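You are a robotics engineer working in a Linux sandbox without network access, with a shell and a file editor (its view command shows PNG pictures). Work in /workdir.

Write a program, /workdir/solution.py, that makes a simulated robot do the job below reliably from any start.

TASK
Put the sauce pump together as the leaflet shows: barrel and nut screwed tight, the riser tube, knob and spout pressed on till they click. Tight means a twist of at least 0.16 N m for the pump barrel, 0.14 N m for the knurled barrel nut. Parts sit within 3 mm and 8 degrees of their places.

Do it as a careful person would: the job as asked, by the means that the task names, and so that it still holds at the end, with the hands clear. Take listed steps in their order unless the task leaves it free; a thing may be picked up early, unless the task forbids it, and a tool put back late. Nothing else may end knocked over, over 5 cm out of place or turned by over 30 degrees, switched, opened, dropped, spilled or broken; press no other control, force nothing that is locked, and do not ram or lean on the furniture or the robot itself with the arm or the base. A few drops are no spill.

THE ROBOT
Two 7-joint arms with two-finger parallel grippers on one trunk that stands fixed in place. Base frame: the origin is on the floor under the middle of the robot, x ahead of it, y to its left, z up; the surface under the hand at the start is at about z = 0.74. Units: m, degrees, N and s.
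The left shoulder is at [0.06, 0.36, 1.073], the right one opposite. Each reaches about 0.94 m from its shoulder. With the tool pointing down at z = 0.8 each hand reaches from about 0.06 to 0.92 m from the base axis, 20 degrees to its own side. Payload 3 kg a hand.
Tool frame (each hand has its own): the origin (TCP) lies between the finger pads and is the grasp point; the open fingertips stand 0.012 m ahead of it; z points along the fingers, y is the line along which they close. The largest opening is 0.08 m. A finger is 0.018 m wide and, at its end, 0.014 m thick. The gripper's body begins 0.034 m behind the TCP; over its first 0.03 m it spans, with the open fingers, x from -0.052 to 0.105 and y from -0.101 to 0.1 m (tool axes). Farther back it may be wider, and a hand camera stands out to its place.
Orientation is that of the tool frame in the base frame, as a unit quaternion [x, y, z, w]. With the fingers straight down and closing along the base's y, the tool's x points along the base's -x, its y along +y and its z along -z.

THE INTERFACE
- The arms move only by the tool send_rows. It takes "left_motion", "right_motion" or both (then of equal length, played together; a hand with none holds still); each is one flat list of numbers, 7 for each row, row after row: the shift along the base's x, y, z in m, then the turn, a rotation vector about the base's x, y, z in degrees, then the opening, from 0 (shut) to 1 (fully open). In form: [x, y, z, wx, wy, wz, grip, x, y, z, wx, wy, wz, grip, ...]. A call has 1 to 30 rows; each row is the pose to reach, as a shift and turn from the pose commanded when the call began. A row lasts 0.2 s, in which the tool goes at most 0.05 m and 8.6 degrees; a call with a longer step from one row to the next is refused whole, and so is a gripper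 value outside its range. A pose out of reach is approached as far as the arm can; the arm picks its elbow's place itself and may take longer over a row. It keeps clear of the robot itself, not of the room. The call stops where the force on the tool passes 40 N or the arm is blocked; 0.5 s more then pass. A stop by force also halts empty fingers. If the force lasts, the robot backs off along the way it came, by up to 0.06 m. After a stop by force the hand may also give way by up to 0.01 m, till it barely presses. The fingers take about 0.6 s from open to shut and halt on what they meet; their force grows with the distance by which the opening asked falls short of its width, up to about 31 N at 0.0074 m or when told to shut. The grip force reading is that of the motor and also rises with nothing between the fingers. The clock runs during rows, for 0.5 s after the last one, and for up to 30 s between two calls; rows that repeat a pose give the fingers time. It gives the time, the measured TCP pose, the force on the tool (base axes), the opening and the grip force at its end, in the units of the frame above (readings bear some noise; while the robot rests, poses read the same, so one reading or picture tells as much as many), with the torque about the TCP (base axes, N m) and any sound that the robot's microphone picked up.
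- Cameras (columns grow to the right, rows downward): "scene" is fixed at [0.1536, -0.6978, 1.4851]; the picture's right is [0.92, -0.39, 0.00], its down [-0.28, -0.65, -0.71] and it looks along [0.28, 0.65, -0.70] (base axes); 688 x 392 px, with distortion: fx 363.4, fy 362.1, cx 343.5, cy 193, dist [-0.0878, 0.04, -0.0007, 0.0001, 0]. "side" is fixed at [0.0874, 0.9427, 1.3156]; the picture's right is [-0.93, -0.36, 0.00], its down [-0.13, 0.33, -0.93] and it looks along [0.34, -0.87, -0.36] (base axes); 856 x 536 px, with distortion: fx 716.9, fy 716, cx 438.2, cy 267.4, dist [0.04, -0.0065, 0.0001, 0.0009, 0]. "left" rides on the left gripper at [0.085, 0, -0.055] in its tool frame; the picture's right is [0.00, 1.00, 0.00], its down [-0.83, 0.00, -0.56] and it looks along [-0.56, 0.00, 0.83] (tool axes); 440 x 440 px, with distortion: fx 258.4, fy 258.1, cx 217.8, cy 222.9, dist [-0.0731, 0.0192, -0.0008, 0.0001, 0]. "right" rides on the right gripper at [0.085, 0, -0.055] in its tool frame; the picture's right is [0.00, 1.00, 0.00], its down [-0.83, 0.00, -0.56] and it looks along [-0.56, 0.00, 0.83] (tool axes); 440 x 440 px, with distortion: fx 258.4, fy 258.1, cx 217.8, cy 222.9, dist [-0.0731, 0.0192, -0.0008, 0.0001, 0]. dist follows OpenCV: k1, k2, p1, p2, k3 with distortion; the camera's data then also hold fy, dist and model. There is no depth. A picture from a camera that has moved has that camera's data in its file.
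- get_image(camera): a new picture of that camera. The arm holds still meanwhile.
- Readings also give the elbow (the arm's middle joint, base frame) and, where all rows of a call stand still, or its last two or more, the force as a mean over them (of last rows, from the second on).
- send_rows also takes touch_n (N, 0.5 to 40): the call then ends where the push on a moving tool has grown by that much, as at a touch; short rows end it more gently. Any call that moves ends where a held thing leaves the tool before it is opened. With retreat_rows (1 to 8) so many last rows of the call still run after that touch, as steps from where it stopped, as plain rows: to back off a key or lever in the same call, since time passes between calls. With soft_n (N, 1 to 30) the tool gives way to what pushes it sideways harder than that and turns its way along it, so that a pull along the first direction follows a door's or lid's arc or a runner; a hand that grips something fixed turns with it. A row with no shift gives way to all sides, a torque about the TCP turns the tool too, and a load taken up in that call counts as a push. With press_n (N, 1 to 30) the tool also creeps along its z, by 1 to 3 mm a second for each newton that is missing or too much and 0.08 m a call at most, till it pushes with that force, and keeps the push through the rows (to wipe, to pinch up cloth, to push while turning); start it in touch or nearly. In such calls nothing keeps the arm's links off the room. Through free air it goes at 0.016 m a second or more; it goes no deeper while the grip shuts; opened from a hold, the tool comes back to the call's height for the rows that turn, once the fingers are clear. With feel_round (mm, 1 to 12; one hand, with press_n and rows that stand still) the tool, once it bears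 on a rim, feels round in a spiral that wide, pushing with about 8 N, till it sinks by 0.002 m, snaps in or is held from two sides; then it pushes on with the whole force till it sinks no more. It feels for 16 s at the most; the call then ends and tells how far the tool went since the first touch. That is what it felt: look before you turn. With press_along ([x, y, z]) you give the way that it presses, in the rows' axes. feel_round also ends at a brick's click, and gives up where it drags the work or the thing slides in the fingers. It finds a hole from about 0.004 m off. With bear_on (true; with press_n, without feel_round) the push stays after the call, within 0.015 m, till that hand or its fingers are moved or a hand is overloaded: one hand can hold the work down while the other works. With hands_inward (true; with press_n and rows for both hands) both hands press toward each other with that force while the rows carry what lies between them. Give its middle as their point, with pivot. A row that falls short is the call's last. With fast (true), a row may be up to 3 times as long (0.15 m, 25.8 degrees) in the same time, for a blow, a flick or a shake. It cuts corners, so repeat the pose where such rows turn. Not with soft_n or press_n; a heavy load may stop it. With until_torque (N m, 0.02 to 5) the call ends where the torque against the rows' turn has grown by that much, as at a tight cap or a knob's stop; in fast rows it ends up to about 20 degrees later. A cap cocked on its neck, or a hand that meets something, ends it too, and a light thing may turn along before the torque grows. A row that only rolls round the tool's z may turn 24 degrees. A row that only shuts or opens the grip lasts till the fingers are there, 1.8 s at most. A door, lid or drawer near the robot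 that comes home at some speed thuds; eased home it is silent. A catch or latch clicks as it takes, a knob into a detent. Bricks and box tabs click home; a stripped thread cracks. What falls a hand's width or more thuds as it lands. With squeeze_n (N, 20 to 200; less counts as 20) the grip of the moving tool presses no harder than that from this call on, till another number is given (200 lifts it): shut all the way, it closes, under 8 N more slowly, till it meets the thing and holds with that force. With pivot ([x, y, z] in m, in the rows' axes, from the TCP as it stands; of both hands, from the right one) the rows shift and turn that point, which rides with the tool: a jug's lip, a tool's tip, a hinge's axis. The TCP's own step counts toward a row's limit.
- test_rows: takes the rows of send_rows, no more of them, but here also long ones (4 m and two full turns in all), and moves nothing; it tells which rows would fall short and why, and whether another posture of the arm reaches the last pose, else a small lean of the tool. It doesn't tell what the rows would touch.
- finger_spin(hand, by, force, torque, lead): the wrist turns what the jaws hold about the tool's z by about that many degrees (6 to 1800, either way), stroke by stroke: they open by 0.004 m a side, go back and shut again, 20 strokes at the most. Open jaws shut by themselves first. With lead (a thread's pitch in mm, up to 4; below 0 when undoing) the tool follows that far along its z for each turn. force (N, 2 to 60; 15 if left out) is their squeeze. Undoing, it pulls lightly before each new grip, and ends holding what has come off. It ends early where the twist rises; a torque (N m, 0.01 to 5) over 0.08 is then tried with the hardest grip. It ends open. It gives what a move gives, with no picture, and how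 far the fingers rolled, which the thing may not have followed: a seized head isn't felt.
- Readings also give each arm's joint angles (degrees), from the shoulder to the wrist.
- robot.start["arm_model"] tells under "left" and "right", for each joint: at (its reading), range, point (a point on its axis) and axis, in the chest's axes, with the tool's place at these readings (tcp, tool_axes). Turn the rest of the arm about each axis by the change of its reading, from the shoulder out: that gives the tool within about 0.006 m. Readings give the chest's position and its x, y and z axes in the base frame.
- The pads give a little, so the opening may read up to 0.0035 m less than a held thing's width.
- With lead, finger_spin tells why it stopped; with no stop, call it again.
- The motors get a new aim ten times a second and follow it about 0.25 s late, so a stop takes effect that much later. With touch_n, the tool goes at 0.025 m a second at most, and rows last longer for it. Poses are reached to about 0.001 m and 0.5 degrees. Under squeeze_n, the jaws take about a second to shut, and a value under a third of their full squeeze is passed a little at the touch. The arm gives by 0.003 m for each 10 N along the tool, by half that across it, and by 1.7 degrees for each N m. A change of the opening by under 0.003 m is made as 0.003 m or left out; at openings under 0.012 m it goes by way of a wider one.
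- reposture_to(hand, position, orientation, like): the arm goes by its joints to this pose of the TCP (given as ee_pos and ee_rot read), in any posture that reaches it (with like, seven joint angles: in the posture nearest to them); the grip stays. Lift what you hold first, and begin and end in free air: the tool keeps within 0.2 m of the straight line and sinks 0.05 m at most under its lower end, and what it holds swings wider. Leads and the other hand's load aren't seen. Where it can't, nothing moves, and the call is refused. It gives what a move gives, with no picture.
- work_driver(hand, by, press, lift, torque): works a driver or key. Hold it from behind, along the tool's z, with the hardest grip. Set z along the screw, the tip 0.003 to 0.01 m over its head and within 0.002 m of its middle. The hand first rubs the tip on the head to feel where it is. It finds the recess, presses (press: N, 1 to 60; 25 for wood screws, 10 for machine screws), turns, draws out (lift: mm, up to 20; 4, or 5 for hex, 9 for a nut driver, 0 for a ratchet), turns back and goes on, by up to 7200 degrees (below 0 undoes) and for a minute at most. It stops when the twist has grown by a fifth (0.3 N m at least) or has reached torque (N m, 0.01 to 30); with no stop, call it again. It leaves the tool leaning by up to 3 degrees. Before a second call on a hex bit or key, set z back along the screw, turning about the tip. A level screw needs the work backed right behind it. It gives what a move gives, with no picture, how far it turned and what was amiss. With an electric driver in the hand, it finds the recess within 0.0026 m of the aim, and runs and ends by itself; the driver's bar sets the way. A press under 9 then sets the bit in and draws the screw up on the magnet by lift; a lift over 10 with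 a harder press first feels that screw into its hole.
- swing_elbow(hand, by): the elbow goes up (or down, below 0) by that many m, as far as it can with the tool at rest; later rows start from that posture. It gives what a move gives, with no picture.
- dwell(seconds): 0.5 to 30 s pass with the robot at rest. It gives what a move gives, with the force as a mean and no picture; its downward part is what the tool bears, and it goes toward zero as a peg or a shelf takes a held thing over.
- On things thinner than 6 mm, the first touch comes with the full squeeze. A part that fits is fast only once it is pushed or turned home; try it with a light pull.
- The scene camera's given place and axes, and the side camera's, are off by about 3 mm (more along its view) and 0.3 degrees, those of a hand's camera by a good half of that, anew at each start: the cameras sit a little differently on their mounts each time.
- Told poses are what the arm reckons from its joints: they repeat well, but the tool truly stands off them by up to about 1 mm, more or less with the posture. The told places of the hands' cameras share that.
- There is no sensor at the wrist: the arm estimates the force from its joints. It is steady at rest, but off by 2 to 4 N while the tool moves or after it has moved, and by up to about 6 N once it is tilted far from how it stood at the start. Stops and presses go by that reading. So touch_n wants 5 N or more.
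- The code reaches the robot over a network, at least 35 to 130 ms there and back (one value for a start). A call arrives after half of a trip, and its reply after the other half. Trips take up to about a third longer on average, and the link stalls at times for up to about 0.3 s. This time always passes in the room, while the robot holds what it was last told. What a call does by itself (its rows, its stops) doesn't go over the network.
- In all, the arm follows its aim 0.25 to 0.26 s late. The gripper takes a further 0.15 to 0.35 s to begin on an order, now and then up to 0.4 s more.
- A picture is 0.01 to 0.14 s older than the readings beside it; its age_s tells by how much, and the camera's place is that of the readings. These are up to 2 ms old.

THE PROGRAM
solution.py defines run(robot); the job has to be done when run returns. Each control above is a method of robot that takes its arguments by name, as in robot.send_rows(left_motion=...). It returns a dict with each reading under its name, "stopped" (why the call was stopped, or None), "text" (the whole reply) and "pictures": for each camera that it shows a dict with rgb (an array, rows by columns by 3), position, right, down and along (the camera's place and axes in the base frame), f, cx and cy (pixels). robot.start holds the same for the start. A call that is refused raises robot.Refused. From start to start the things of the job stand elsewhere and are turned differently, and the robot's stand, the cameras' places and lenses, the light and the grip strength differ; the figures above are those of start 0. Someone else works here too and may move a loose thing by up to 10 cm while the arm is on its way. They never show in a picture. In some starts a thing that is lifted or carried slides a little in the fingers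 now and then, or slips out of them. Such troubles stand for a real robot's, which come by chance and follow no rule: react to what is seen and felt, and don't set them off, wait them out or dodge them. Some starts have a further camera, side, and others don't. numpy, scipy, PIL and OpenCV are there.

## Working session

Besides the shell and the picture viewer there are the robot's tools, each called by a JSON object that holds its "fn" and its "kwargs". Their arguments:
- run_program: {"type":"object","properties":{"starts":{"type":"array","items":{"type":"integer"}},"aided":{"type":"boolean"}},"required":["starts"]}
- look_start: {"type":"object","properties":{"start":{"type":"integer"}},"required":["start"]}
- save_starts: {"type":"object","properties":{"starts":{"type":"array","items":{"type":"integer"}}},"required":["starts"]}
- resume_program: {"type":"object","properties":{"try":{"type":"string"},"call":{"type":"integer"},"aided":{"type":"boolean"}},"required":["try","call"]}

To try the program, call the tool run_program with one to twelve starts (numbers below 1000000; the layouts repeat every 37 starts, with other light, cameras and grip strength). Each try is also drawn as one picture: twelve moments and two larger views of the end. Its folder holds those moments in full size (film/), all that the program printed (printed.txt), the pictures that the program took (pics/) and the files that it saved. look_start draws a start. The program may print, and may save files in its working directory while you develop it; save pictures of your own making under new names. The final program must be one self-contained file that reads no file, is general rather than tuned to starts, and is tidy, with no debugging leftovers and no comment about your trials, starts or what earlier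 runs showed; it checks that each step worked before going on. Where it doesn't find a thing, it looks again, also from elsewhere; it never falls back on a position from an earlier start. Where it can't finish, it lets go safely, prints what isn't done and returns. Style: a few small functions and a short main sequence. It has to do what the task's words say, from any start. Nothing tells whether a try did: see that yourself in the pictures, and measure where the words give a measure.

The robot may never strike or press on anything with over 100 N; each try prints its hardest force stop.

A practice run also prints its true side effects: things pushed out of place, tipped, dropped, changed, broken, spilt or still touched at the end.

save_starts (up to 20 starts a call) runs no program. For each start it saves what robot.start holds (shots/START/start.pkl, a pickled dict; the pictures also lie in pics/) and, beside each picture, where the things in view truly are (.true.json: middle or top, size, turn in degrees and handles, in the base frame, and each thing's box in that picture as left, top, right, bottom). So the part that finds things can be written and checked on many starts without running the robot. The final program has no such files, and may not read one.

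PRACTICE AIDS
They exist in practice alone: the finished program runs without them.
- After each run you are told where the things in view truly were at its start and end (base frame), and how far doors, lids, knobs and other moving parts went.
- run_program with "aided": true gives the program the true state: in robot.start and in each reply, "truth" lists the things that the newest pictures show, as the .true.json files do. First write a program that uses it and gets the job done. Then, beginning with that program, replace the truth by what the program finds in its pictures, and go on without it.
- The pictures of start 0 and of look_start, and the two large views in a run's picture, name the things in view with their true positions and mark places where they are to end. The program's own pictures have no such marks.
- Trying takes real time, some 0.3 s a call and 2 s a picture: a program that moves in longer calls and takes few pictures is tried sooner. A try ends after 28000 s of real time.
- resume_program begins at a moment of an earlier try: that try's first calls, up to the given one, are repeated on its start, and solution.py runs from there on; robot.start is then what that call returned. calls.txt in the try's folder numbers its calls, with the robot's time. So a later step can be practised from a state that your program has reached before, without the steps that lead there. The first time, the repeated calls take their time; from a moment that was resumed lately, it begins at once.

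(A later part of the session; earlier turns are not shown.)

```bash
cd /workdir; cat src/00_head.py src/10_solids.py src/20_parts.py
```

```text
"""Assembles the sauce pump in the order of its leaflet.

Every part has a solid model. The hand cameras find a part by fitting the model's
edges to their pictures; the same models serve to choose grasps that touch nothing else.
Poses are 4 x 4 matrices in the base frame, in metres.
"""
import collections
import copy
import functools
import heapq
import itertools

import cv2
import numpy as np
from scipy.spatial import cKDTree
from scipy.spatial.transform import Rotation

MM = 0.001
TABLE_Z = 0.74
HANDS = ("left", "right")
RANDOM = np.random.default_rng(0)


class Trouble(Exception):
    """A step could not be done."""


# ---------------------------------------------------------------- poses

def shift(x=0.0, y=0.0, z=0.0):
    pose = np.eye(4)
    pose[:3, 3] = x, y, z
    return pose


def turn(x=0.0, y=0.0, z=0.0):
    """The turn by a rotation vector in degrees."""
    pose = np.eye(4)
    pose[:3, :3] = cv2.Rodrigues(np.radians([x, y, z]))[0]
    return pose


def pose_from(position, axes):
    return shift(*position) @ turn(*Rotation.from_matrix(np.transpose(axes)).as_rotvec(degrees=True))


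def inverse(pose):
    return np.linalg.inv(pose)


def carry(pose, points):
    return np.asarray(points) @ pose[:3, :3].T + pose[:3, 3]


def rotation_vector(pose):
    return Rotation.from_matrix(pose[:3, :3]).as_rotvec(degrees=True)


def unit(v):
    return v / (np.linalg.norm(v, axis=-1, keepdims=True) + 1e-12)


def apart(a, b):
    """The distance between two poses."""
    return np.linalg.norm(a[:3, 3] - b[:3, 3])


def turn_between(a, b):
    """The angle between two poses."""
    return np.degrees(np.arccos(np.clip((a[:3, :3] * b[:3, :3]).sum() / 2 - 0.5, -1, 1)))


def angle(a, b):
    return np.degrees(np.arctan2(np.linalg.norm(np.cross(a, b)), np.dot(a, b)))


def swing(a, b):
    """The shortest turn that takes direction a to direction b."""
    axis = np.cross(a, b)
    if np.linalg.norm(axis) < 1e-9:
        axis = np.cross(a, [0.6, 0.8, 0.01])
    return turn(*unit(axis) * angle(a, b))


def about(point, motion):
    """The motion, taken about the point instead of the origin."""
    return shift(*point) @ motion @ shift(*-np.asarray(point))


def spun(pose, frame, angles):
    """The pose, turned by each of the angles about the z axis of a frame in it."""
    return [pose @ frame @ turn(z=degrees) @ inverse(frame) for degrees in angles]


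def heading(pose):
    return np.degrees(np.arctan2(pose[1, 0], pose[0, 0]))


def wrapped(degrees):
    return (degrees + 180) % 360 - 180


def lines(*corners, step=0.045):
    """Poses a row apart that lead in straight lines from the first corner through the others, and come to rest at each."""
    poses = []
    for start, end in zip(corners, corners[1:]):
        count = int(np.ceil(max(apart(start, end) / step, turn_between(start, end) / 7.5) - 1e-4))
        way, spin = (end - start)[:3, 3], rotation_vector(end @ inverse(start))
        poses += [shift(*way * share) @ about(start[:3, 3], turn(*spin * share)) @ start for share in np.linspace(0, 1, count + 1)[1:]] + [end] * (count > 0)
    return poses


UP = np.array([0.0, 0.0, 1.0])
DOWN = turn(y=180)


# ---------------------------------------------------------------- solids
# An edge is a row of point, tangent and bulge. A crease has no bulge; the flank of something
# round lies on its axis and is seen that far to the side of it.

def circle(radius, z, centre=(0, 0), spacing=2 * MM):
    a = np.linspace(0, 2 * np.pi, max(10, int(2 * np.pi * radius / spacing)), endpoint=False)
    c, s = np.cos(a), np.sin(a)
    return np.c_[centre[0] + radius * c, centre[1] + radius * s, z + 0 * a, -s, c, 0 * a, 0 * a]


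def segment(a, b, spacing=2 * MM):
    a, b = np.asarray(a, float), np.asarray(b, float)
    count = max(1, int(np.linalg.norm(b - a) / spacing))
    share = (np.arange(count)[:, None] + 0.5) / count
    return np.c_[a + share * (b - a), np.tile(unit(b - a), (count, 1)), np.zeros(count)]


def flanks(axis, radius):
    """The two edges of something round about that axis."""
    return np.vstack([np.c_[axis[:, :6], np.broadcast_to(side * radius, len(axis))] for side in (1, -1)])


def carry_edges(pose, edges):
    return np.c_[carry(pose, edges[:, :3]), edges[:, 3:6] @ pose[:3, :3].T, edges[:, 6]]


def within_planes(start, way, low, high):
    """The stretch of each ray that lies between two planes."""
    way = np.where(abs(way) < 1e-9, 1e-9, way)
    a, b = (low - start) / way, (high - start) / way
    return np.minimum(a, b), np.maximum(a, b)


def within_cylinder(start, way, radius):
    """The stretch of each ray that lies in an upright, endless cylinder."""
    a = (way ** 2).sum(1) + 1e-12
    middle = -(start * way).sum(1) / a
    half = np.sqrt(np.maximum(middle ** 2 - ((start ** 2).sum(1) - radius ** 2) / a, 0))
    return middle - half, middle + half


class Solid:
    """A box or cylinder with upright holes, in its own frame. Subclasses take millimetres."""
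    frame, holes, radius, edges = np.eye(4), (), None, np.zeros((0, 7))

    def at(self, x=0, y=0, z=0, turned=np.eye(4)):
        self.frame = shift(x * MM, y * MM, z * MM) @ turned
        return self

    def moved(self, pose):
        twin = copy.copy(self)
        twin.frame = pose @ self.frame
        return twin

    def hides(self, start, way, reach):
        """Which rays pass through the material."""
        inset = 0.25 * MM
        near, far = within_planes(start, way, self.low + inset, self.high - inset)
        near, far = np.maximum(near.max(1), 0), np.minimum(far.min(1), reach)
        if self.radius:
            enter, leave = within_cylinder(start[:, :2], way[:, :2], self.radius - inset)
            near, far = np.maximum(near, enter), np.minimum(far, leave)
        length = far - near
        for x, y, r in self.holes:
            enter, leave = within_cylinder(start[:, :2] - (x, y), way[:, :2], r + inset)
            length = length - np.maximum(np.minimum(far, leave) - np.maximum(near, enter), 0)
        return length > 1e-5

    def distance(self, points):
        """Distance from the material, below zero inside it."""
        gap = np.maximum(self.low - points, points - self.high)
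        if self.radius:
            gap = np.c_[np.hypot(points[:, 0], points[:, 1]) - self.high[0], gap[:, 2]]
        for x, y, r in self.holes:
            gap[:, 0] = np.maximum(gap[:, 0], r - np.hypot(points[:, 0] - x, points[:, 1] - y))
        return np.linalg.norm(np.maximum(gap, 0), axis=1) + np.minimum(gap.max(1), 0)

    def outline(self, eye, up):
        """The edges where that eye sees them, but for flanks that face the ground and merge with it."""
        points, tangents, bulge = self.edges[:, :3], self.edges[:, 3:6], self.edges[:, 6:]
        aside = np.cross(tangents, eye - points)
        ratio = np.clip(bulge / (np.linalg.norm(aside, axis=1, keepdims=True) + 1e-9), -1, 1)
        aside = unit(aside)
        out = bulge * (aside * np.sqrt(1 - ratio ** 2) + ratio * np.cross(aside, tangents))
        return np.c_[points + out, tangents, 0 * bulge][(abs(ratio[:, 0]) < 1) & (out @ up > -0.15 * abs(bulge[:, 0]) - 0.9 * MM)]

    def skin(self, spacing):
        """Points all over the surface."""
        axes = [np.linspace(a, b, int(np.ceil((b - a) / spacing)) + 1) for a, b in zip(self.low, self.high)]
        grid = np.stack(np.meshgrid(*axes), -1).reshape(-1, 3)
        points = grid[((grid == self.low) | (grid == self.high)).any(1)]
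        if self.radius:
            points[:, :2] /= np.maximum(np.hypot(*points[:, :2].T) / self.high[0], 1)[:, None]
        return carry(self.frame, points[Solid.distance(self, points) < 0.1 * MM])


class Box(Solid):
    def __init__(self, low, high, holes=(), corner=0, spacing=2, drawn=True):
        self.low, self.high, self.holes = np.array(low) * MM, np.array(high) * MM, np.array(holes) * MM
        self.corners = np.array(list(itertools.product(*zip(self.low, self.high))))
        edges = [circle(r, z, (x, y)) for x, y, r in self.holes for z in (self.low[2], self.high[2])]
        for axis, i, j in itertools.product(range(2 if corner else 3), range(2), range(2)) if drawn else ():
            a, b = (np.where(np.roll([end, i, j], axis), self.high, self.low) for end in (0, 1))
            edges.append(segment(a + np.eye(3)[axis] * corner * MM, b - np.eye(3)[axis] * corner * MM, spacing * MM))
        self.edges = np.vstack([self.edges, *edges])


class Tube(Solid):
    """A cylinder or cone from z0 to z1; rims tells which of its ends show as edges."""

    def __init__(self, radius, z0, z1, bore=0, top=None, rims=(0, 1)):
        radii, ends = np.array([radius, top or radius]) * MM, np.array([z0, z1]) * MM
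        self.radius, self.holes = radii.min(), [(0, 0, bore * MM)] if bore else ()
        self.low, self.high = np.r_[-radii.max(), -radii.max(), ends[0]], np.r_[radii.max(), radii.max(), ends[1]]
        self.corners = np.vstack([circle(r, z)[:, :3] for r, z in zip(radii, ends)])
        axis = segment(UP * ends[0], UP * ends[1])
        sides = [] if top else [flanks(axis, self.radius)]
        self.edges = np.vstack(sides + [circle(r, ends[i]) for i in rims for r in (radii[i], bore * MM) if r])


def pipe(a, b, radius, rims=()):
    """A rod between two points."""
    way = np.subtract(b, a)
    return Tube(radius, 0, np.linalg.norm(way), rims=rims).at(*a, swing(UP, way))


class Ball(Tube):
    """A mirror ball. Its rim mirrors the ground; what shows is the mirrored room, like a smaller ball a little higher up."""

    def __init__(self, radius):
        super().__init__(radius, 0, 2 * radius)
        self.edges = circle(self.radius, 1.3 * self.radius)
        self.edges[:, :2], self.edges[:, 6] = 0, 0.77 * self.radius

    def hides(self, start, way, reach):
        return np.zeros(len(start), bool)

    def distance(self, points):
        return np.linalg.norm(points - UP * self.radius, axis=1) - self.radius

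    def outline(self, eye, up):
        centre = self.edges[0, :3]
        return carry_edges(shift(*centre) @ swing(UP, eye - centre), circle(self.edges[0, 6], 0, spacing=MM))


class Coil(Tube):
    def __init__(self, radius, wire, height, turns):
        super().__init__(radius, 0, height, radius - 2 * wire)
        a, middle = np.linspace(0, 2 * np.pi * turns, 20 * turns), (radius - wire) * MM
        path = np.c_[middle * np.cos(a), middle * np.sin(a), np.linspace(wire, height - wire, len(a)) * MM]
        windings = [np.c_[path, unit(np.gradient(path, axis=0)), 0 * a], circle(middle, path[0, 2]), circle(middle, path[-1, 2])]
        self.edges = flanks(np.vstack(windings), wire * MM)

    def hides(self, start, way, reach):
        return np.zeros(len(start), bool)


class Drawing(Box):
    """A box that is known by the lines on it rather than by its own edges."""

    def __init__(self, low, high, lines, spacing):
        super().__init__(low, high, drawn=False)
        self.edges = np.vstack([segment(np.array(a) * MM, np.array(b) * MM, spacing * MM) for a, b in lines])


def hidden(points, eye, bodies):
    """Which points the bodies, as (solids, pose) pairs, hide from the eye."""
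    reach = np.linalg.norm(eye - points, axis=1)
    way, covered = (eye - points) / reach[:, None], np.zeros(len(points), bool)
    for solids, pose in bodies:
        for solid in solids:
            back = inverse(pose @ solid.frame)
            covered |= solid.hides(carry(back, points), way @ back[:3, :3].T, reach)
    return covered


def gaps(points, bodies):
    """How far each point is from the nearest of the bodies."""
    nearest = np.ones(len(points))
    for solids, pose in bodies:
        for solid in solids:
            local = carry(inverse(pose @ solid.frame), points)
            near = ((local > solid.low - 0.03) & (local < solid.high + 0.03)).all(1)
            if near.any():
                nearest[near] = np.minimum(nearest[near], solid.distance(local[near]))
    return np.minimum(nearest, 0.03)


def outline_of(solids, pose, eye):
    frames = [pose @ solid.frame for solid in solids]
    return np.vstack([carry_edges(frame, solid.outline(carry(inverse(frame), eye), frame[2, :3])) for solid, frame in zip(solids, frames)])


def skin_of(solids, spacing):
    return np.vstack([solid.skin(spacing) for solid in solids])


def sparse(points, count):
    """So many of the points, as far from each other as can be."""
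    chosen, distance = [], np.linalg.norm(points - points.mean(0), axis=1)
    for _ in range(count):
        chosen.append(points[distance.argmax()])
        distance = np.minimum(distance if len(chosen) > 1 else 1, np.linalg.norm(points - chosen[-1], axis=1))
    return np.array(chosen)


def corners_of(solids):
    return np.vstack([carry(solid.frame, solid.corners) for solid in solids])


def middle_of(solids):
    corners = corners_of(solids)
    return (corners.min(0) + corners.max(0)) / 2


def top_of(solids, pose):
    return carry(pose, corners_of(solids))[:, 2].max()


# ---------------------------------------------------------------- the things, in millimetres, each from the middle of its foot
# The table and the wall at its end are given from the middle of the lid board.

SOCKET_GAP = 66.3
SLAB = ((-155, -110, 0), (155, 110, 12.5))
LEAFLET_GRID = ([((0, y, 14.5), (0, y, 275.5)) for y in range(-200, 201, 80)]
                + [((0, -200, z), (0, 200, z)) for z in (6, 14.5, 101.5, 188.5, 275.5)])
SHAPES = {
    "table": [Box((-225, -430, -100), (600, 1200, 0), drawn=False)],
    "wall": [Box((-1000, -1430, 0), (1000, -430, 1000), drawn=False)],
    "barrel board": [Box(*SLAB, spacing=4), Tube(7.7, 13, 21, 4.8, rims=(1,)).at(-115, 0), Tube(7.7, 13, 21, 4.8, rims=(1,)).at(-115, -70),
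                     Tube(18.4, 13, 20.5, rims=(1,)).at(-110, 68), Tube(15.3, 20.5, 24, rims=(1,)).at(-110, 68),
                     Tube(10.9, 13, 27, rims=(1,)).at(-19.5, -50), Tube(15.2, 13, 27, rims=(1,)).at(100, 60),
                     Tube(15.8, 13, 35, 11.6, rims=(1,)).at(100, -50)],
    "lid board": [Box(*SLAB, spacing=4), Tube(5, 13, 21, rims=(1,)).at(-85, -75), Tube(5.5, 13, 24, rims=(1,)).at(0, -75),
                  Box((60, -63, 13), (140, -57, 25)), Box((60, 56, 13), (140, 62, 25))],
    "leaflet": [Drawing((0, -210, 0), (60, 210, 308), LEAFLET_GRID, 6).at(turned=turn(y=30))],
    "print": [Box((0, -210, 22), (1, 210, 308), drawn=False).at(turned=turn(y=30))],
    "block": [Box((-50, -99.2, 0), (50, 50.8, 5.5), corner=12), Box((-8.8, -49, 5.5), (8.8, -26, 23.3)),
              Tube(26.8, 5.5, 28.5, 12.7), Tube(26.8, 28.5, 48, 22.1, rims=(1,)),
              Tube(17, 5.5, 27.5, 9.8).at(y=-SOCKET_GAP), Tube(17, 27.5, 48, 12.7, rims=(1,)).at(y=-SOCKET_GAP)],
    "large ball": [Ball(11)],
    "small ball": [Ball(8)],
    "seal": [Tube(20.2, 0, 5.6, 17.3)],
    "barrel": [Tube(19.9, 0, 70, 16.8, rims=(0,)), Tube(25.9, 70, 73, 16.8), Tube(20, 73, 89, 16.8)],
    "riser": [Tube(10.9, 0, 76), Tube(15.9, 76, 79.5), Tube(10.9, 79.5, 125), Tube(6.8, 125, 137, 4.7)],
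    "lid": [Box((-48.2, -104.2, 0), (48.2, 45.8, 2.5), [(0, 0, 20.8), (0, -SOCKET_GAP, 11.8)]),
            Box((-50.7, -104.2, 0), (-48.2, 45.8, 13.7)), Box((48.2, -104.2, 0), (50.7, 45.8, 13.7))],
    "spring": [Coil(16, 1.2, 55, 7)],
    "plunger": [Tube(16.4, 0, 12.3), Tube(6.9, 12.3, 96), Tube(3.9, 96, 107.5)],
    "nut": [Tube(24.8, 0, 14, 20.4, rims=(0,)), Tube(24.8, 14, 18, 7.4, rims=(1,))],
    "yellow collar": [Tube(14.9, 0, 12, 7.5)],
    "green collar": [Tube(14.9, 0, 12, 7.5)],
    "knob": [Tube(18.9, 0, 18), Tube(18.9, 18, 24, top=13, rims=(1,))],
    "spout": [Tube(11.9, 0, 24, 7.8, rims=(0,)), Tube(11.9, 24, 28, top=8), pipe((-11, 0, 20.1), (-73, 0, 28.8), 5.6),
              pipe((-73, 0, 28.8), (-84, 0, 21.7), 5.6), pipe((-84, 0, 21.7), (-84.5, 0, 6.7), 5.6, rims=(1,))],
}
SPOUT_PIPE = shift(-11 * MM, 0, 20.1 * MM) @ turn(y=-82)
BOARDS = {"barrel board": ("block", "seal", "barrel", "plunger", "spring", "riser", "large ball", "small ball"),
          "lid board": ("yellow collar", "green collar", "lid", "knob", "nut", "spout")}
FIXTURES = ("table", "wall", "leaflet", *BOARDS)
BALLS = ("large ball", "small ball")
ALIKE_AT_BOTH_ENDS = ("seal", "spring", "yellow collar", "green collar")
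LEVELS = (0, 13, 22)
COLOURS = {"seal": "red", "knob": "black", "yellow collar": "yellow", "green collar": "green"}
ROLLS = collections.defaultdict(lambda: (0, 0, 30, 55, 90, 180), {
    "block": (0,), "large ball": (0,), "small ball": (0,), "lid": (0, 0, 10, -10), "spout": range(0, 360, 30),
    **dict.fromkeys(("barrel", "riser", "spring", "plunger"), (0, 82, 90, 98))})

# In the leaflet's order: where each part ends in the block's frame, what it goes onto, and how low the tool may follow it.
Place = collections.namedtuple("Place", "y z mate lowest", defaults=(0,))
PLACES = {
    "large ball": Place(0, 6, "block", 62),
    "small ball": Place(-SOCKET_GAP, 12, "block", 62),
    "seal": Place(0, 30, "block", 49),
    "barrel": Place(0, 36, "block"),
    "riser": Place(-SOCKET_GAP, 30, "block"),
    "lid": Place(0, 110, "riser"),
    "spring": Place(0, 30, "barrel", 142),
    "plunger": Place(0, 85, "barrel"),
    "nut": Place(0, 114, "plunger", 163),
    "yellow collar": Place(0, 132, "plunger", 163),
    "green collar": Place(0, 144, "plunger", 171),
    "knob": Place(0, 183, "plunger"),
    "spout": Place(-SOCKET_GAP, 155, "riser"),
}
SCREWED, PRESSED, KEYED = ("barrel", "nut"), ("riser", "knob", "spout"), ("lid", "spout")
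SUNK = (*BALLS, "seal", "spring")
THREAD_LENGTH, THREAD_PITCH, STROKE_STEP = 6 * MM, 2 * MM, 6
TRIES = 6

OPEN = 0.08
CAMERA = shift(0.085, 0, -0.055) @ turn(y=-34.24) @ turn(z=90)
PAD_LINES = [((9.3, 1, 9.13), (9.3, 12.3, 9.13)), ((9.3, 2, -5.72), (9.3, 7.5, -5.72)), ((9.3, 9.12, -4.7), (9.17, 9.12, 7.9)),
             ((9.3, 14, -4.7), (9.12, 14, 7.9)), ((-8.1, 1.5, -5.79), (-8.1, 7, -5.79)), ((-7, 8.2, -5.72), (8.3, 8.2, -5.72))]
PAD_EDGES = [Drawing((0, 0, 0), (0, 0, 0), [[(x, side * (40 + y), z) for x, y, z in line] for line in PAD_LINES for side in (1, -1)], 1)]
PALM = [Box((-21, -102, -66), (21, 102, -34)), Box((-31, -102, -100), (31, 102, -66)), Box((-52, -17, -83), (-21, 17, -43)),
        Box((68, -15, -88), (108, 15, -48)), Box((21, -15, -100), (90, 15, -75)), Tube(45, -260, -100), Box((-25, 0, -150), (25, 90, -110))]


def fingers(width, extra=0):
    """The fingers in the tool frame at that opening, grown by extra millimetres."""
    inner = width / MM / 2
    steps = ((9, 0, 14, -6, 12), (10.5, 3, 19, -18, -6), (10.5, 7, 26, -34, -18))
    return [Box((-x - extra, inner + near - extra, z0 - extra), (x + extra, inner + far + extra, z1 + extra), drawn=False).at(turned=turn(z=side))
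            for x, near, far, z0, z1 in steps for side in (0, 180)]
```

```bash
cd /workdir; cat src/40_scene.py src/45_arms.py src/50_hands.py
```

```text
# ---------------------------------------------------------------- the scene

class Scene:
    """What is known to be where. Mounted parts are kept in the block's frame and count as a part of it.
    A trace is the point where a part was lost; decoys are points where something else was taken for it."""

    def __init__(self):
        self.poses, self.mounted, self.traces, self.decoys = {}, {}, {}, collections.defaultdict(list)

    def solids(self, name):
        extra = self.mounted if name == "block" else {}
        return SHAPES[name] + [solid.moved(pose) for part, pose in extra.items() if part not in SUNK for solid in SHAPES[part]]

    def bodies(self, but=None):
        return [(self.solids(name), pose) for name, pose in self.poses.items() if name != but]

    def fixtures(self):
        return [(SHAPES[name], pose) for name, pose in self.poses.items() if name in FIXTURES]

    def parts(self, but=None):
        return [(self.solids(name), pose) for name, pose in self.poses.items() if name != but and name not in FIXTURES]

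    def screens(self, but=None):
        """What may hide a part: the other parts and the boards' pegs."""
        return self.parts(but) + [(solids[1:], pose) for solids, pose in self.fixtures()]

    def last_known(self, name):
        """The point on the table over which a thing was last known to be, or None."""
        point = self.poses[name][:3, 3] if name in self.poses else self.traces.get(name)
        return None if point is None else np.r_[point[:2], TABLE_Z]

    def place(self, name):
        return self.poses["block"] @ shift(0, PLACES[name].y * MM, PLACES[name].z * MM)

    def level(self):
        """A height that is clear of all parts."""
        return max([TABLE_Z + 0.15] + [top_of(*body) for body in self.parts()]) + 0.025

    def find(self, name, pictures, centre, span):
        """The likeliest pose of a part within the span round the centre, and the share of its edges that show."""
        solids, slack = self.solids(name), slack_of(name)
        masks = self.parts(name) + [(SHAPES["print"], pose) for key, pose in self.poses.items() if key == "leaflet"]
        clues = [Clues(picture, masks, self.fixtures(), COLOURS.get(name)) for picture in pictures]
        if len(clues) < 2:
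            return None, 0
        seeds = resting_poses(solids, ROLLS[name], clues, centre, span, 90000 if span > 0.1 else 20000)
        known = np.reshape(self.poses.get(name, []), (-1, 4, 4))
        if len(known):
            seeds = np.concatenate([seeds, varied(known, middle_of(solids), 1.5 * slack, 3000)])
        for decoy in self.decoys[name]:
            seeds = seeds[np.linalg.norm((seeds[:, :3] @ np.r_[middle_of(solids), 1] - decoy)[:, :2], axis=1) > 0.04 * (span > 0.1)]
        pose, share = self.likeliest(name, [*known, *breed(solids, seeds, clues, slack, self.fixtures())], clues)
        if name == "spout" and share:
            for rolls in (range(0, 360, 30), range(-20, 21, 10)):
                pose, share = self.likeliest(name, spun(pose, SPOUT_PIPE, rolls), clues)
        return pose, share

    def likeliest(self, name, guesses, clues):
        """Fits each guess, and gives the one that agrees best with the pictures and with resting on something."""
        solids, found = self.solids(name), [self.refine(name, guess, [clue.picture for clue in clues]) for guess in guesses]
        if not found:
            return None, 0
        poses, shares = map(np.array, zip(*found))
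        scores = shares + sum(clue.rate(sketch_of(solids), poses, 1.5) for clue in clues) / len(clues)
        return found[np.argmax(scores - unrest(skin_of(solids, 3 * MM), poses, self.fixtures(), 4))]

    def refine(self, name, guess, pictures, reaches=FINE):
        """Fits a part; one that stands nearly upright is taken to stand quite so."""
        solids, slack, screens = self.solids(name), slack_of(name) * (1, 1, 0.3, 0.5, 0.5, 1), self.screens(name)
        pose, share = fit(solids, guess, pictures, slack, screens, reaches)
        if name in ALIKE_AT_BOTH_ENDS and pose[2, 2] < 0:
            pose = pose @ about(middle_of(solids), DOWN)
        if 0.1 < angle(pose[:3, 2], UP) < 7:
            upright = about(carry(pose, middle_of(solids)), swing(pose[:3, 2], UP)) @ pose
            upright, upright_share = fit(solids, upright, pictures, slack * (1, 1, 1, 0.002, 0.002, 1), screens)
            if upright_share > 0.9 * share:
                return upright, upright_share
        return pose, share


def slack_of(name):
    """Steps in place and turn that move a thing's edges about equally far."""
    degrees = np.degrees(6 * MM / np.linalg.norm(np.ptp(corners_of(SHAPES[name]), axis=0)))
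    on_table = name in ("block", "leaflet")
    return leeway(3, 0.3 if on_table else 3, 0.01 if on_table or name in BALLS else degrees, degrees)


def find_leaflet(pictures, boards):
    """The leaflet stands behind the boards."""
    middle = np.mean([pose[:3, 3] for _, pose in boards], 0)
    places = middle + (0.25, 0, 0) + RANDOM.uniform(-0.25, 0.25, (100000, 3)) * (1, 1, 0)
    seeds = poses_at(places, np.outer(RANDOM.uniform(-0.5, 0.5, len(places)), UP))
    guesses = breed(SHAPES["leaflet"], seeds, [Clues(picture, boards, []) for picture in pictures], slack_of("leaflet"))
    return best_fit(SHAPES["leaflet"], guesses, pictures, slack_of("leaflet"))


# ---------------------------------------------------------------- the arms

class Arm:
    """The kinematics of one arm. Methods take rows of joint angles in degrees."""
    SEEDS = np.array([(0, 10, swivel, 120, wrist, 50, roll) for swivel in (0, 30, -30) for wrist in (0, 90, -90) for roll in (-150, -45, 60)], float)

    def __init__(self, start, side):
        model, chest = start["arm_model"][side], pose_from(start["chest position"], start["chest axes"])
        self.points, self.axes = carry(chest, model["point"]), unit(model["axis"] @ chest[:3, :3].T)
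        self.at, self.limits = np.array(model["at"]), np.transpose(model["range"])
        self.tool = chest @ pose_from(model["tcp"], model["tool_axes"])

    def links(self, joints):
        """How each link has moved since the start."""
        turns = (np.radians(joints - self.at)[..., None] * self.axes).reshape(-1, 3)
        moves = poses_at(np.tile(self.points, (len(joints), 1)), turns).reshape(-1, 7, 4, 4) @ [shift(*-point) for point in self.points]
        return np.stack(list(itertools.accumulate(moves.swapaxes(0, 1), np.matmul)), 1)

    def tools(self, joints):
        return self.links(joints)[:, -1] @ self.tool

    def sweep(self, start, end):
        """The tool's poses, about a row apart, while the joints move evenly from one row to another."""
        poses = self.tools(np.linspace(start[0], end[0], 300))
        rows = np.cumsum([max(apart(a, b) / 0.03, turn_between(a, b) / 6) for a, b in zip(poses, poses[1:])]).astype(int)
        return list(poses[1:][np.diff(rows, append=-1) != 0])

    def solve(self, goal, joints, free=(1, 1, 1, 1, 1, 1, 1)):
        """Moves the free joints as little as needed to bring the tool to the goal; gives the rows and a cost for each."""
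        for _ in range(40):
            links = self.links(joints)
            tools, axes = links[:, -1] @ self.tool, np.einsum("njab,jb->nja", links[..., :3, :3], self.axes)
            points = np.einsum("njab,jb->nja", links[..., :3, :3], self.points) + links[..., :3, 3]
            error = np.c_[goal[:3, 3] - tools[:, :3, 3], 0.2 * Rotation.from_matrix(goal[:3, :3] @ tools[:, :3, :3].swapaxes(1, 2)).as_rotvec()]
            missed = np.linalg.norm(error, axis=1) > 1 * MM
            if not missed.any():
                break
            slopes = np.dstack([np.cross(axes, tools[:, None, :3, 3] - points), 0.2 * axes]) * np.c_[list(free)]
            step = slopes @ np.linalg.solve(slopes.swapaxes(1, 2) @ slopes + 1e-4 * np.eye(6), error[..., None])
            joints = np.clip(joints + np.clip(np.degrees(step[..., 0]), -25, 25), *self.limits)
        room = np.minimum(joints - self.limits[0], self.limits[1] - joints)
        elbow = points[:, 3] - self.points[0]
        awkward = missed | (room.min(1) < 4) | (abs(joints[:, 4]) > 125) | (elbow[:, 1] * np.sign(self.points[0, 1]) > 0.11) | (elbow[:, 2] < 0)
        return joints, np.where(awkward, np.inf, np.exp(-room / 15).sum(1) + abs(joints[:, 2]) / 30 + abs(joints[:, 4]) / 200)

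    def trace(self, joints, poses):
        """Follows the poses from each row; gives the last rows and the highest costs on the way."""
        worst = np.zeros(len(joints))
        for pose in poses:
            joints, costs = self.solve(pose, joints)
            worst = np.maximum(worst, costs)
        return joints, worst

    def posture(self, goal, *further):
        """The easiest row at the goal from which the further poses can be followed, and its cost: endless if there is none."""
        joints, costs = self.solve(goal, self.SEEDS, free=(1, 1, 0, 1, 1, 1, 1))
        if costs.min() < np.inf:
            costs[costs < np.inf] += self.trace(joints[costs < np.inf], further)[1]
        return joints[[costs.argmin()]], costs.min()

    def lifted(self, pose, joints, height):
        """The pose raised toward that height as far as the arm goes with ease, and the row there."""
        for higher in lines(pose, shift(z=max(0, height - pose[2, 3])) @ pose, step=0.02):
            moved, costs = self.solve(higher, joints)
            if costs[0] == np.inf and (self.solve(pose, joints)[1][0] < np.inf or abs(moved - joints).max() > 10):
                break
            pose, joints = higher, moved
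        return pose, joints


# ---------------------------------------------------------------- the hands

PALM_SKIN = skin_of(PALM, 7 * MM)


def tool_at(x, y, z, yaw=0.0):
    return shift(x, y, z) @ turn(z=yaw) @ DOWN


@functools.lru_cache(None)
def finger_skin(millimetres):
    return skin_of(fingers(millimetres * MM), 3 * MM)


@functools.lru_cache(None)
def part_skin(name):
    return skin_of(SHAPES[name], 6 * MM)


def crowding(pose, opening, bodies):
    """A cost for the gripper's nearness to the bodies; endless if it might touch them."""
    tips = gaps(carry(pose, finger_skin(round(opening / MM))), bodies)
    if tips.min() < 1 * MM:
        return np.inf
    palm = gaps(carry(pose, PALM_SKIN), bodies).min()
    return np.exp(-tips / (4 * MM)).sum() / 10 + 6 * np.exp(-palm / (5 * MM)) if palm > 2.5 * MM else np.inf


class Link:
    """The robot, with its latest readings and the number of clicks heard."""

    def __init__(self, robot):
        self.robot, self.readings, self.clicks = robot, dict(robot.start), 0

    def call(self, control, **arguments):
        try:
            reply = getattr(self.robot, control)(**arguments)
        except self.robot.Refused as refusal:
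            raise Trouble(f"the robot refused {control}: {refusal}") from refusal
        self.readings.update(reply)
        self.clicks += any(sound in str(reply.get("heard")) for sound in ("snap", "click"))
        return reply


class Hand:
    """One arm with its gripper and camera. While it holds a part, hold is that part's pose in the tool frame."""

    def __init__(self, link, scene, side):
        self.link, self.scene, self.side, self.arm = link, scene, side, Arm(link.readings, side)
        self.sign, self.shoulder = 1 if side == "left" else -1, self.arm.points[0]
        self.aim, self.opening, self.lens, self.failures = self.pose, OPEN, CAMERA[:3, 3], []
        self.other = self.part = self.grasp = self.hold = None

    def read(self, key):
        return self.link.readings[f"{self.side}_{key}"]

    @property
    def pose(self):
        return poses_at([self.read("ee_pos")], [Rotation.from_quat(self.read("ee_rot")).as_rotvec()])[0]

    @property
    def joints(self):
        return np.array([self.read("joint angles")])

    def bodies(self):
        """The gripper and what it holds."""
        held = [(SHAPES[self.part], self.pose @ self.hold)] if self.part else []
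        return [(PALM + fingers(self.read("gripper_width")), self.pose), *held]

    def skin(self):
        """Points on the gripper and what it holds, in the tool frame."""
        held = [carry(self.hold, part_skin(self.part))] if self.part else []
        return np.vstack([PALM_SKIN, finger_skin(round(max(self.opening, self.read("gripper_width")) / MM)), *held])

    def easy_yaw(self, point):
        """The tool's yaw at that point with the wrist in the middle of its range."""
        way = point - self.shoulder
        return np.degrees(np.arctan2(way[1], way[0])) - 45 * self.sign

    def strain(self, pose):
        """A rough cost for how awkward a pose is for the arm, and for being like one in which something went wrong."""
        wrist = carry(pose, -0.2 * UP)
        roll = wrapped(heading(swing(pose[:3, 2], -UP) @ pose @ DOWN) - self.easy_yaw(wrist))
        cost = (roll / 130) ** 4 + angle(pose[:3, 2], -UP) / 30 + np.exp((abs(np.linalg.norm(wrist - self.shoulder) - 0.52) - 0.2) / 0.04)
        return cost + 2 * sum(apart(pose, failure) < 0.1 and turn_between(pose, failure) < 20 for failure in self.failures)

    def motion(self, poses):
        """The rows for these poses, with turns that count on beyond half a turn."""
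        rows, turned = [], np.zeros(3)
        for pose in poses:
            short = rotation_vector(pose @ inverse(self.aim))
            turned = min((short, short - 360 * unit(short)), key=lambda vector: np.linalg.norm(vector - turned))
            rows += [*(pose - self.aim)[:3, 3], *turned, self.opening / OPEN]
        return {f"{self.side}_motion": [float(value) for value in rows]}

    def check_grip(self):
        if self.part and not self.grips():
            part, self.part = self.part, None
            self.scene.traces[part] = self.pose[:3, 3]
            raise Trouble(f"the {part} left the {self.side} hand")

    def follow(self, poses, **options):
        """Goes through the poses; tells why it stopped early, if it did."""
        stopped = None
        while poses and not stopped:
            turned = np.cumsum([turn_between(a, b) for a, b in zip([self.aim, *poses], poses[:30])])
            now, poses = poses[:sum(turned < 175)], poses[sum(turned < 175):]
            reply = self.link.call("send_rows", **self.motion(now), **options)
            stopped = reply["stopped"] or ("out of reach" if "out of reach" in reply["text"] else None)
            self.aim = self.pose if stopped or "press_n" in options else now[-1]
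        self.check_grip()
        return stopped

    def pass_through(self, poses):
        stopped = self.follow(poses)
        if stopped:
            raise Trouble(f"the {self.side} hand did not get through: {stopped}")

    def move(self, *corners, step=0.045):
        """Goes through free air in straight lines."""
        self.pass_through(lines(self.aim, *corners, step=step))

    def reposture(self, goal, joints):
        """Goes through free air by the joints. Where the robot declines, as it does to tip a held part far, rows trace the same way first."""
        place = {"position": goal[:3, 3].tolist(), "orientation": Rotation.from_matrix(goal[:3, :3]).as_quat().tolist()}
        for _ in range(2):
            try:
                stopped = self.link.call("reposture_to", hand=self.side, like=joints[0].tolist(), **place)["stopped"]
            except Trouble:
                self.pass_through(self.arm.sweep(self.joints, joints))
                continue
            self.aim = self.pose if stopped else goal
            self.check_grip()
            if stopped:
                raise Trouble(f"the {self.side} arm did not get through: {stopped}")
            break

    def effort(self, goal, *further):
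        return self.arm.posture(goal, *further)[1]

    def clears(self, poses):
        """Whether the gripper and its load keep off everything on that way, and more so far from its ends."""
        skin, steps = self.skin()[::3], np.arange(len(poses))
        room = gaps(np.vstack([carry(pose, skin) for pose in poses]), self.scene.bodies() + self.other.bodies()).reshape(len(poses), -1).min(1)
        return (room > np.minimum(4 + 5 * np.minimum(steps, steps[::-1]), 20) * MM).all()

    def arrives(self, goal, *further):
        """Goes up, across over all things and down to the goal, if the arm can go on from there through the further poses.
        It crosses in a straight line where that leaves the elbow well placed. Balls, which bounce, are carried low and slowly."""
        (posture, effort), ball = self.arm.posture(goal, *further), self.part in BALLS
        lowest = (TABLE_Z + 0.04 if ball else self.scene.level()) - min((self.skin() @ pose[2, :3]).min() for pose in (self.aim, goal))
        for height in lowest + np.arange(0, 0.2, 0.02) if effort < np.inf else ():
            (first, start), (last, end) = self.arm.lifted(self.aim, self.joints, height), self.arm.lifted(goal, posture, height)
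            reached, costs = self.arm.trace(start, lines(first, last))
            straight = costs[0] < np.inf and abs(reached - end).max() < 20
            if self.clears([first, *(lines(first, last, step=0.03)[:-1] if straight else self.arm.sweep(start, end))]):
                if not straight:
                    self.move(first)
                    self.reposture(last, end)
                self.move(*[first] * bool(straight), last, goal, step=0.012 if ball else 0.045)
                return True
        return False

    def travel(self, goal, *further):
        if not self.arrives(goal, *further):
            raise Trouble(f"the {self.side} hand has no way to {goal[:3, 3].round(2)}")

    def settle(self, goal):
        """Goes to a pose close by and makes up for what the arm falls short of it."""
        for _ in range(2):
            self.aim = self.pose
            if apart(self.aim, goal) > 0.3 * MM or turn_between(self.aim, goal) > 0.3:
                self.move(goal)

    def creep(self, goal):
        """Goes slowly in a straight line to the goal or a touch; gives the way that is left."""
        way = unit(goal[:3, 3] - self.aim[:3, 3])
        while True:
            before = self.pose
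            stopped = self.follow(lines(self.aim, goal, step=2.5 * MM), touch_n=6)
            left = (goal - self.pose)[:3, 3] @ way
            if stopped == "out of reach":
                raise Trouble(f"the {self.side} hand is at the end of its reach")
            if stopped:
                self.aim = shift(*-left * way) @ goal
            if not stopped or apart(before, self.pose) < 1 * MM or left < 0.5 * MM:
                return left

    def jaws(self, opening):
        self.opening = opening
        self.follow([self.aim])

    def grips(self):
        return abs(self.read("gripper_width") - self.opening) > 1.5 * MM

    def release(self, opening):
        self.part = None
        self.jaws(opening)

    def park(self):
        """Takes the hand out of the way."""
        home = tool_at(0.36, 0.4 * self.sign, 1.1, yaw=-45 * self.sign)
        if apart(self.aim, home) > 0.01:
            self.travel(home)

    def look(self):
        data = self.link.call("get_image", camera=self.side)["pictures"][self.side]
        camera = pose_from(carry(self.pose, self.lens), [data["right"], data["down"], data["along"]])
        return Picture(data, camera, [(fingers(self.read("gripper_width"), 1.5), self.pose)])

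    def views(self, point, rolls, height, aside=0.0):
        """Pictures from about that height over the point, with the fingers pointing down and moved aside toward the camera:
        one for each roll that the arm can take."""
        self.opening, inward = self.opening if self.part else OPEN, unit((self.shoulder - point) * (1, 1, 0))
        offsets = [nearer * inward + higher * UP for nearer in (0, 0.04, -0.04, 0.08, -0.08, 0.15) for higher in np.arange(0, 0.2, 0.015)]
        for roll in rolls:
            for place in point + height * UP + sorted(offsets, key=lambda offset: np.linalg.norm(offset * (2, 2, 1))):
                pose = tool_at(*place, yaw=self.easy_yaw(place) + roll * self.sign) @ shift(x=aside)
                if gaps(carry(pose, self.skin()), self.scene.bodies()).min() > 20 * MM and self.arrives(pose):
                    yield self.look()
                    break

    def calibrate(self, pictures):
        """Finds where the lens really sits from where the pictures show the open fingers, and corrects the pictures."""
        last, tool = pictures[-1], self.pose
        data = {"rgb": np.mean([picture.image for picture in pictures], 0), "f": last.focal, "cx": last.centre[0], "cy": last.centre[1]}
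        blend = Picture(data, inverse(tool) @ last.pose)
        guesses = [shift(*np.array(offset) * MM) for offset in itertools.product(range(-6, 7), range(-5, 6), range(-4, 5, 2))]
        guesses.sort(key=lambda guess: -blend.match(carry_edges(guess, PAD_EDGES[0].edges), 1.5)[2].sum())
        offset = best_fit(PAD_EDGES, guesses[:4], [blend], leeway(2, 2, 0.01, 0.01))[0][:3, 3]
        self.lens = self.lens - offset
        for picture in pictures:
            picture.pose = picture.pose @ shift(*-offset @ CAMERA[:3, :3])
```

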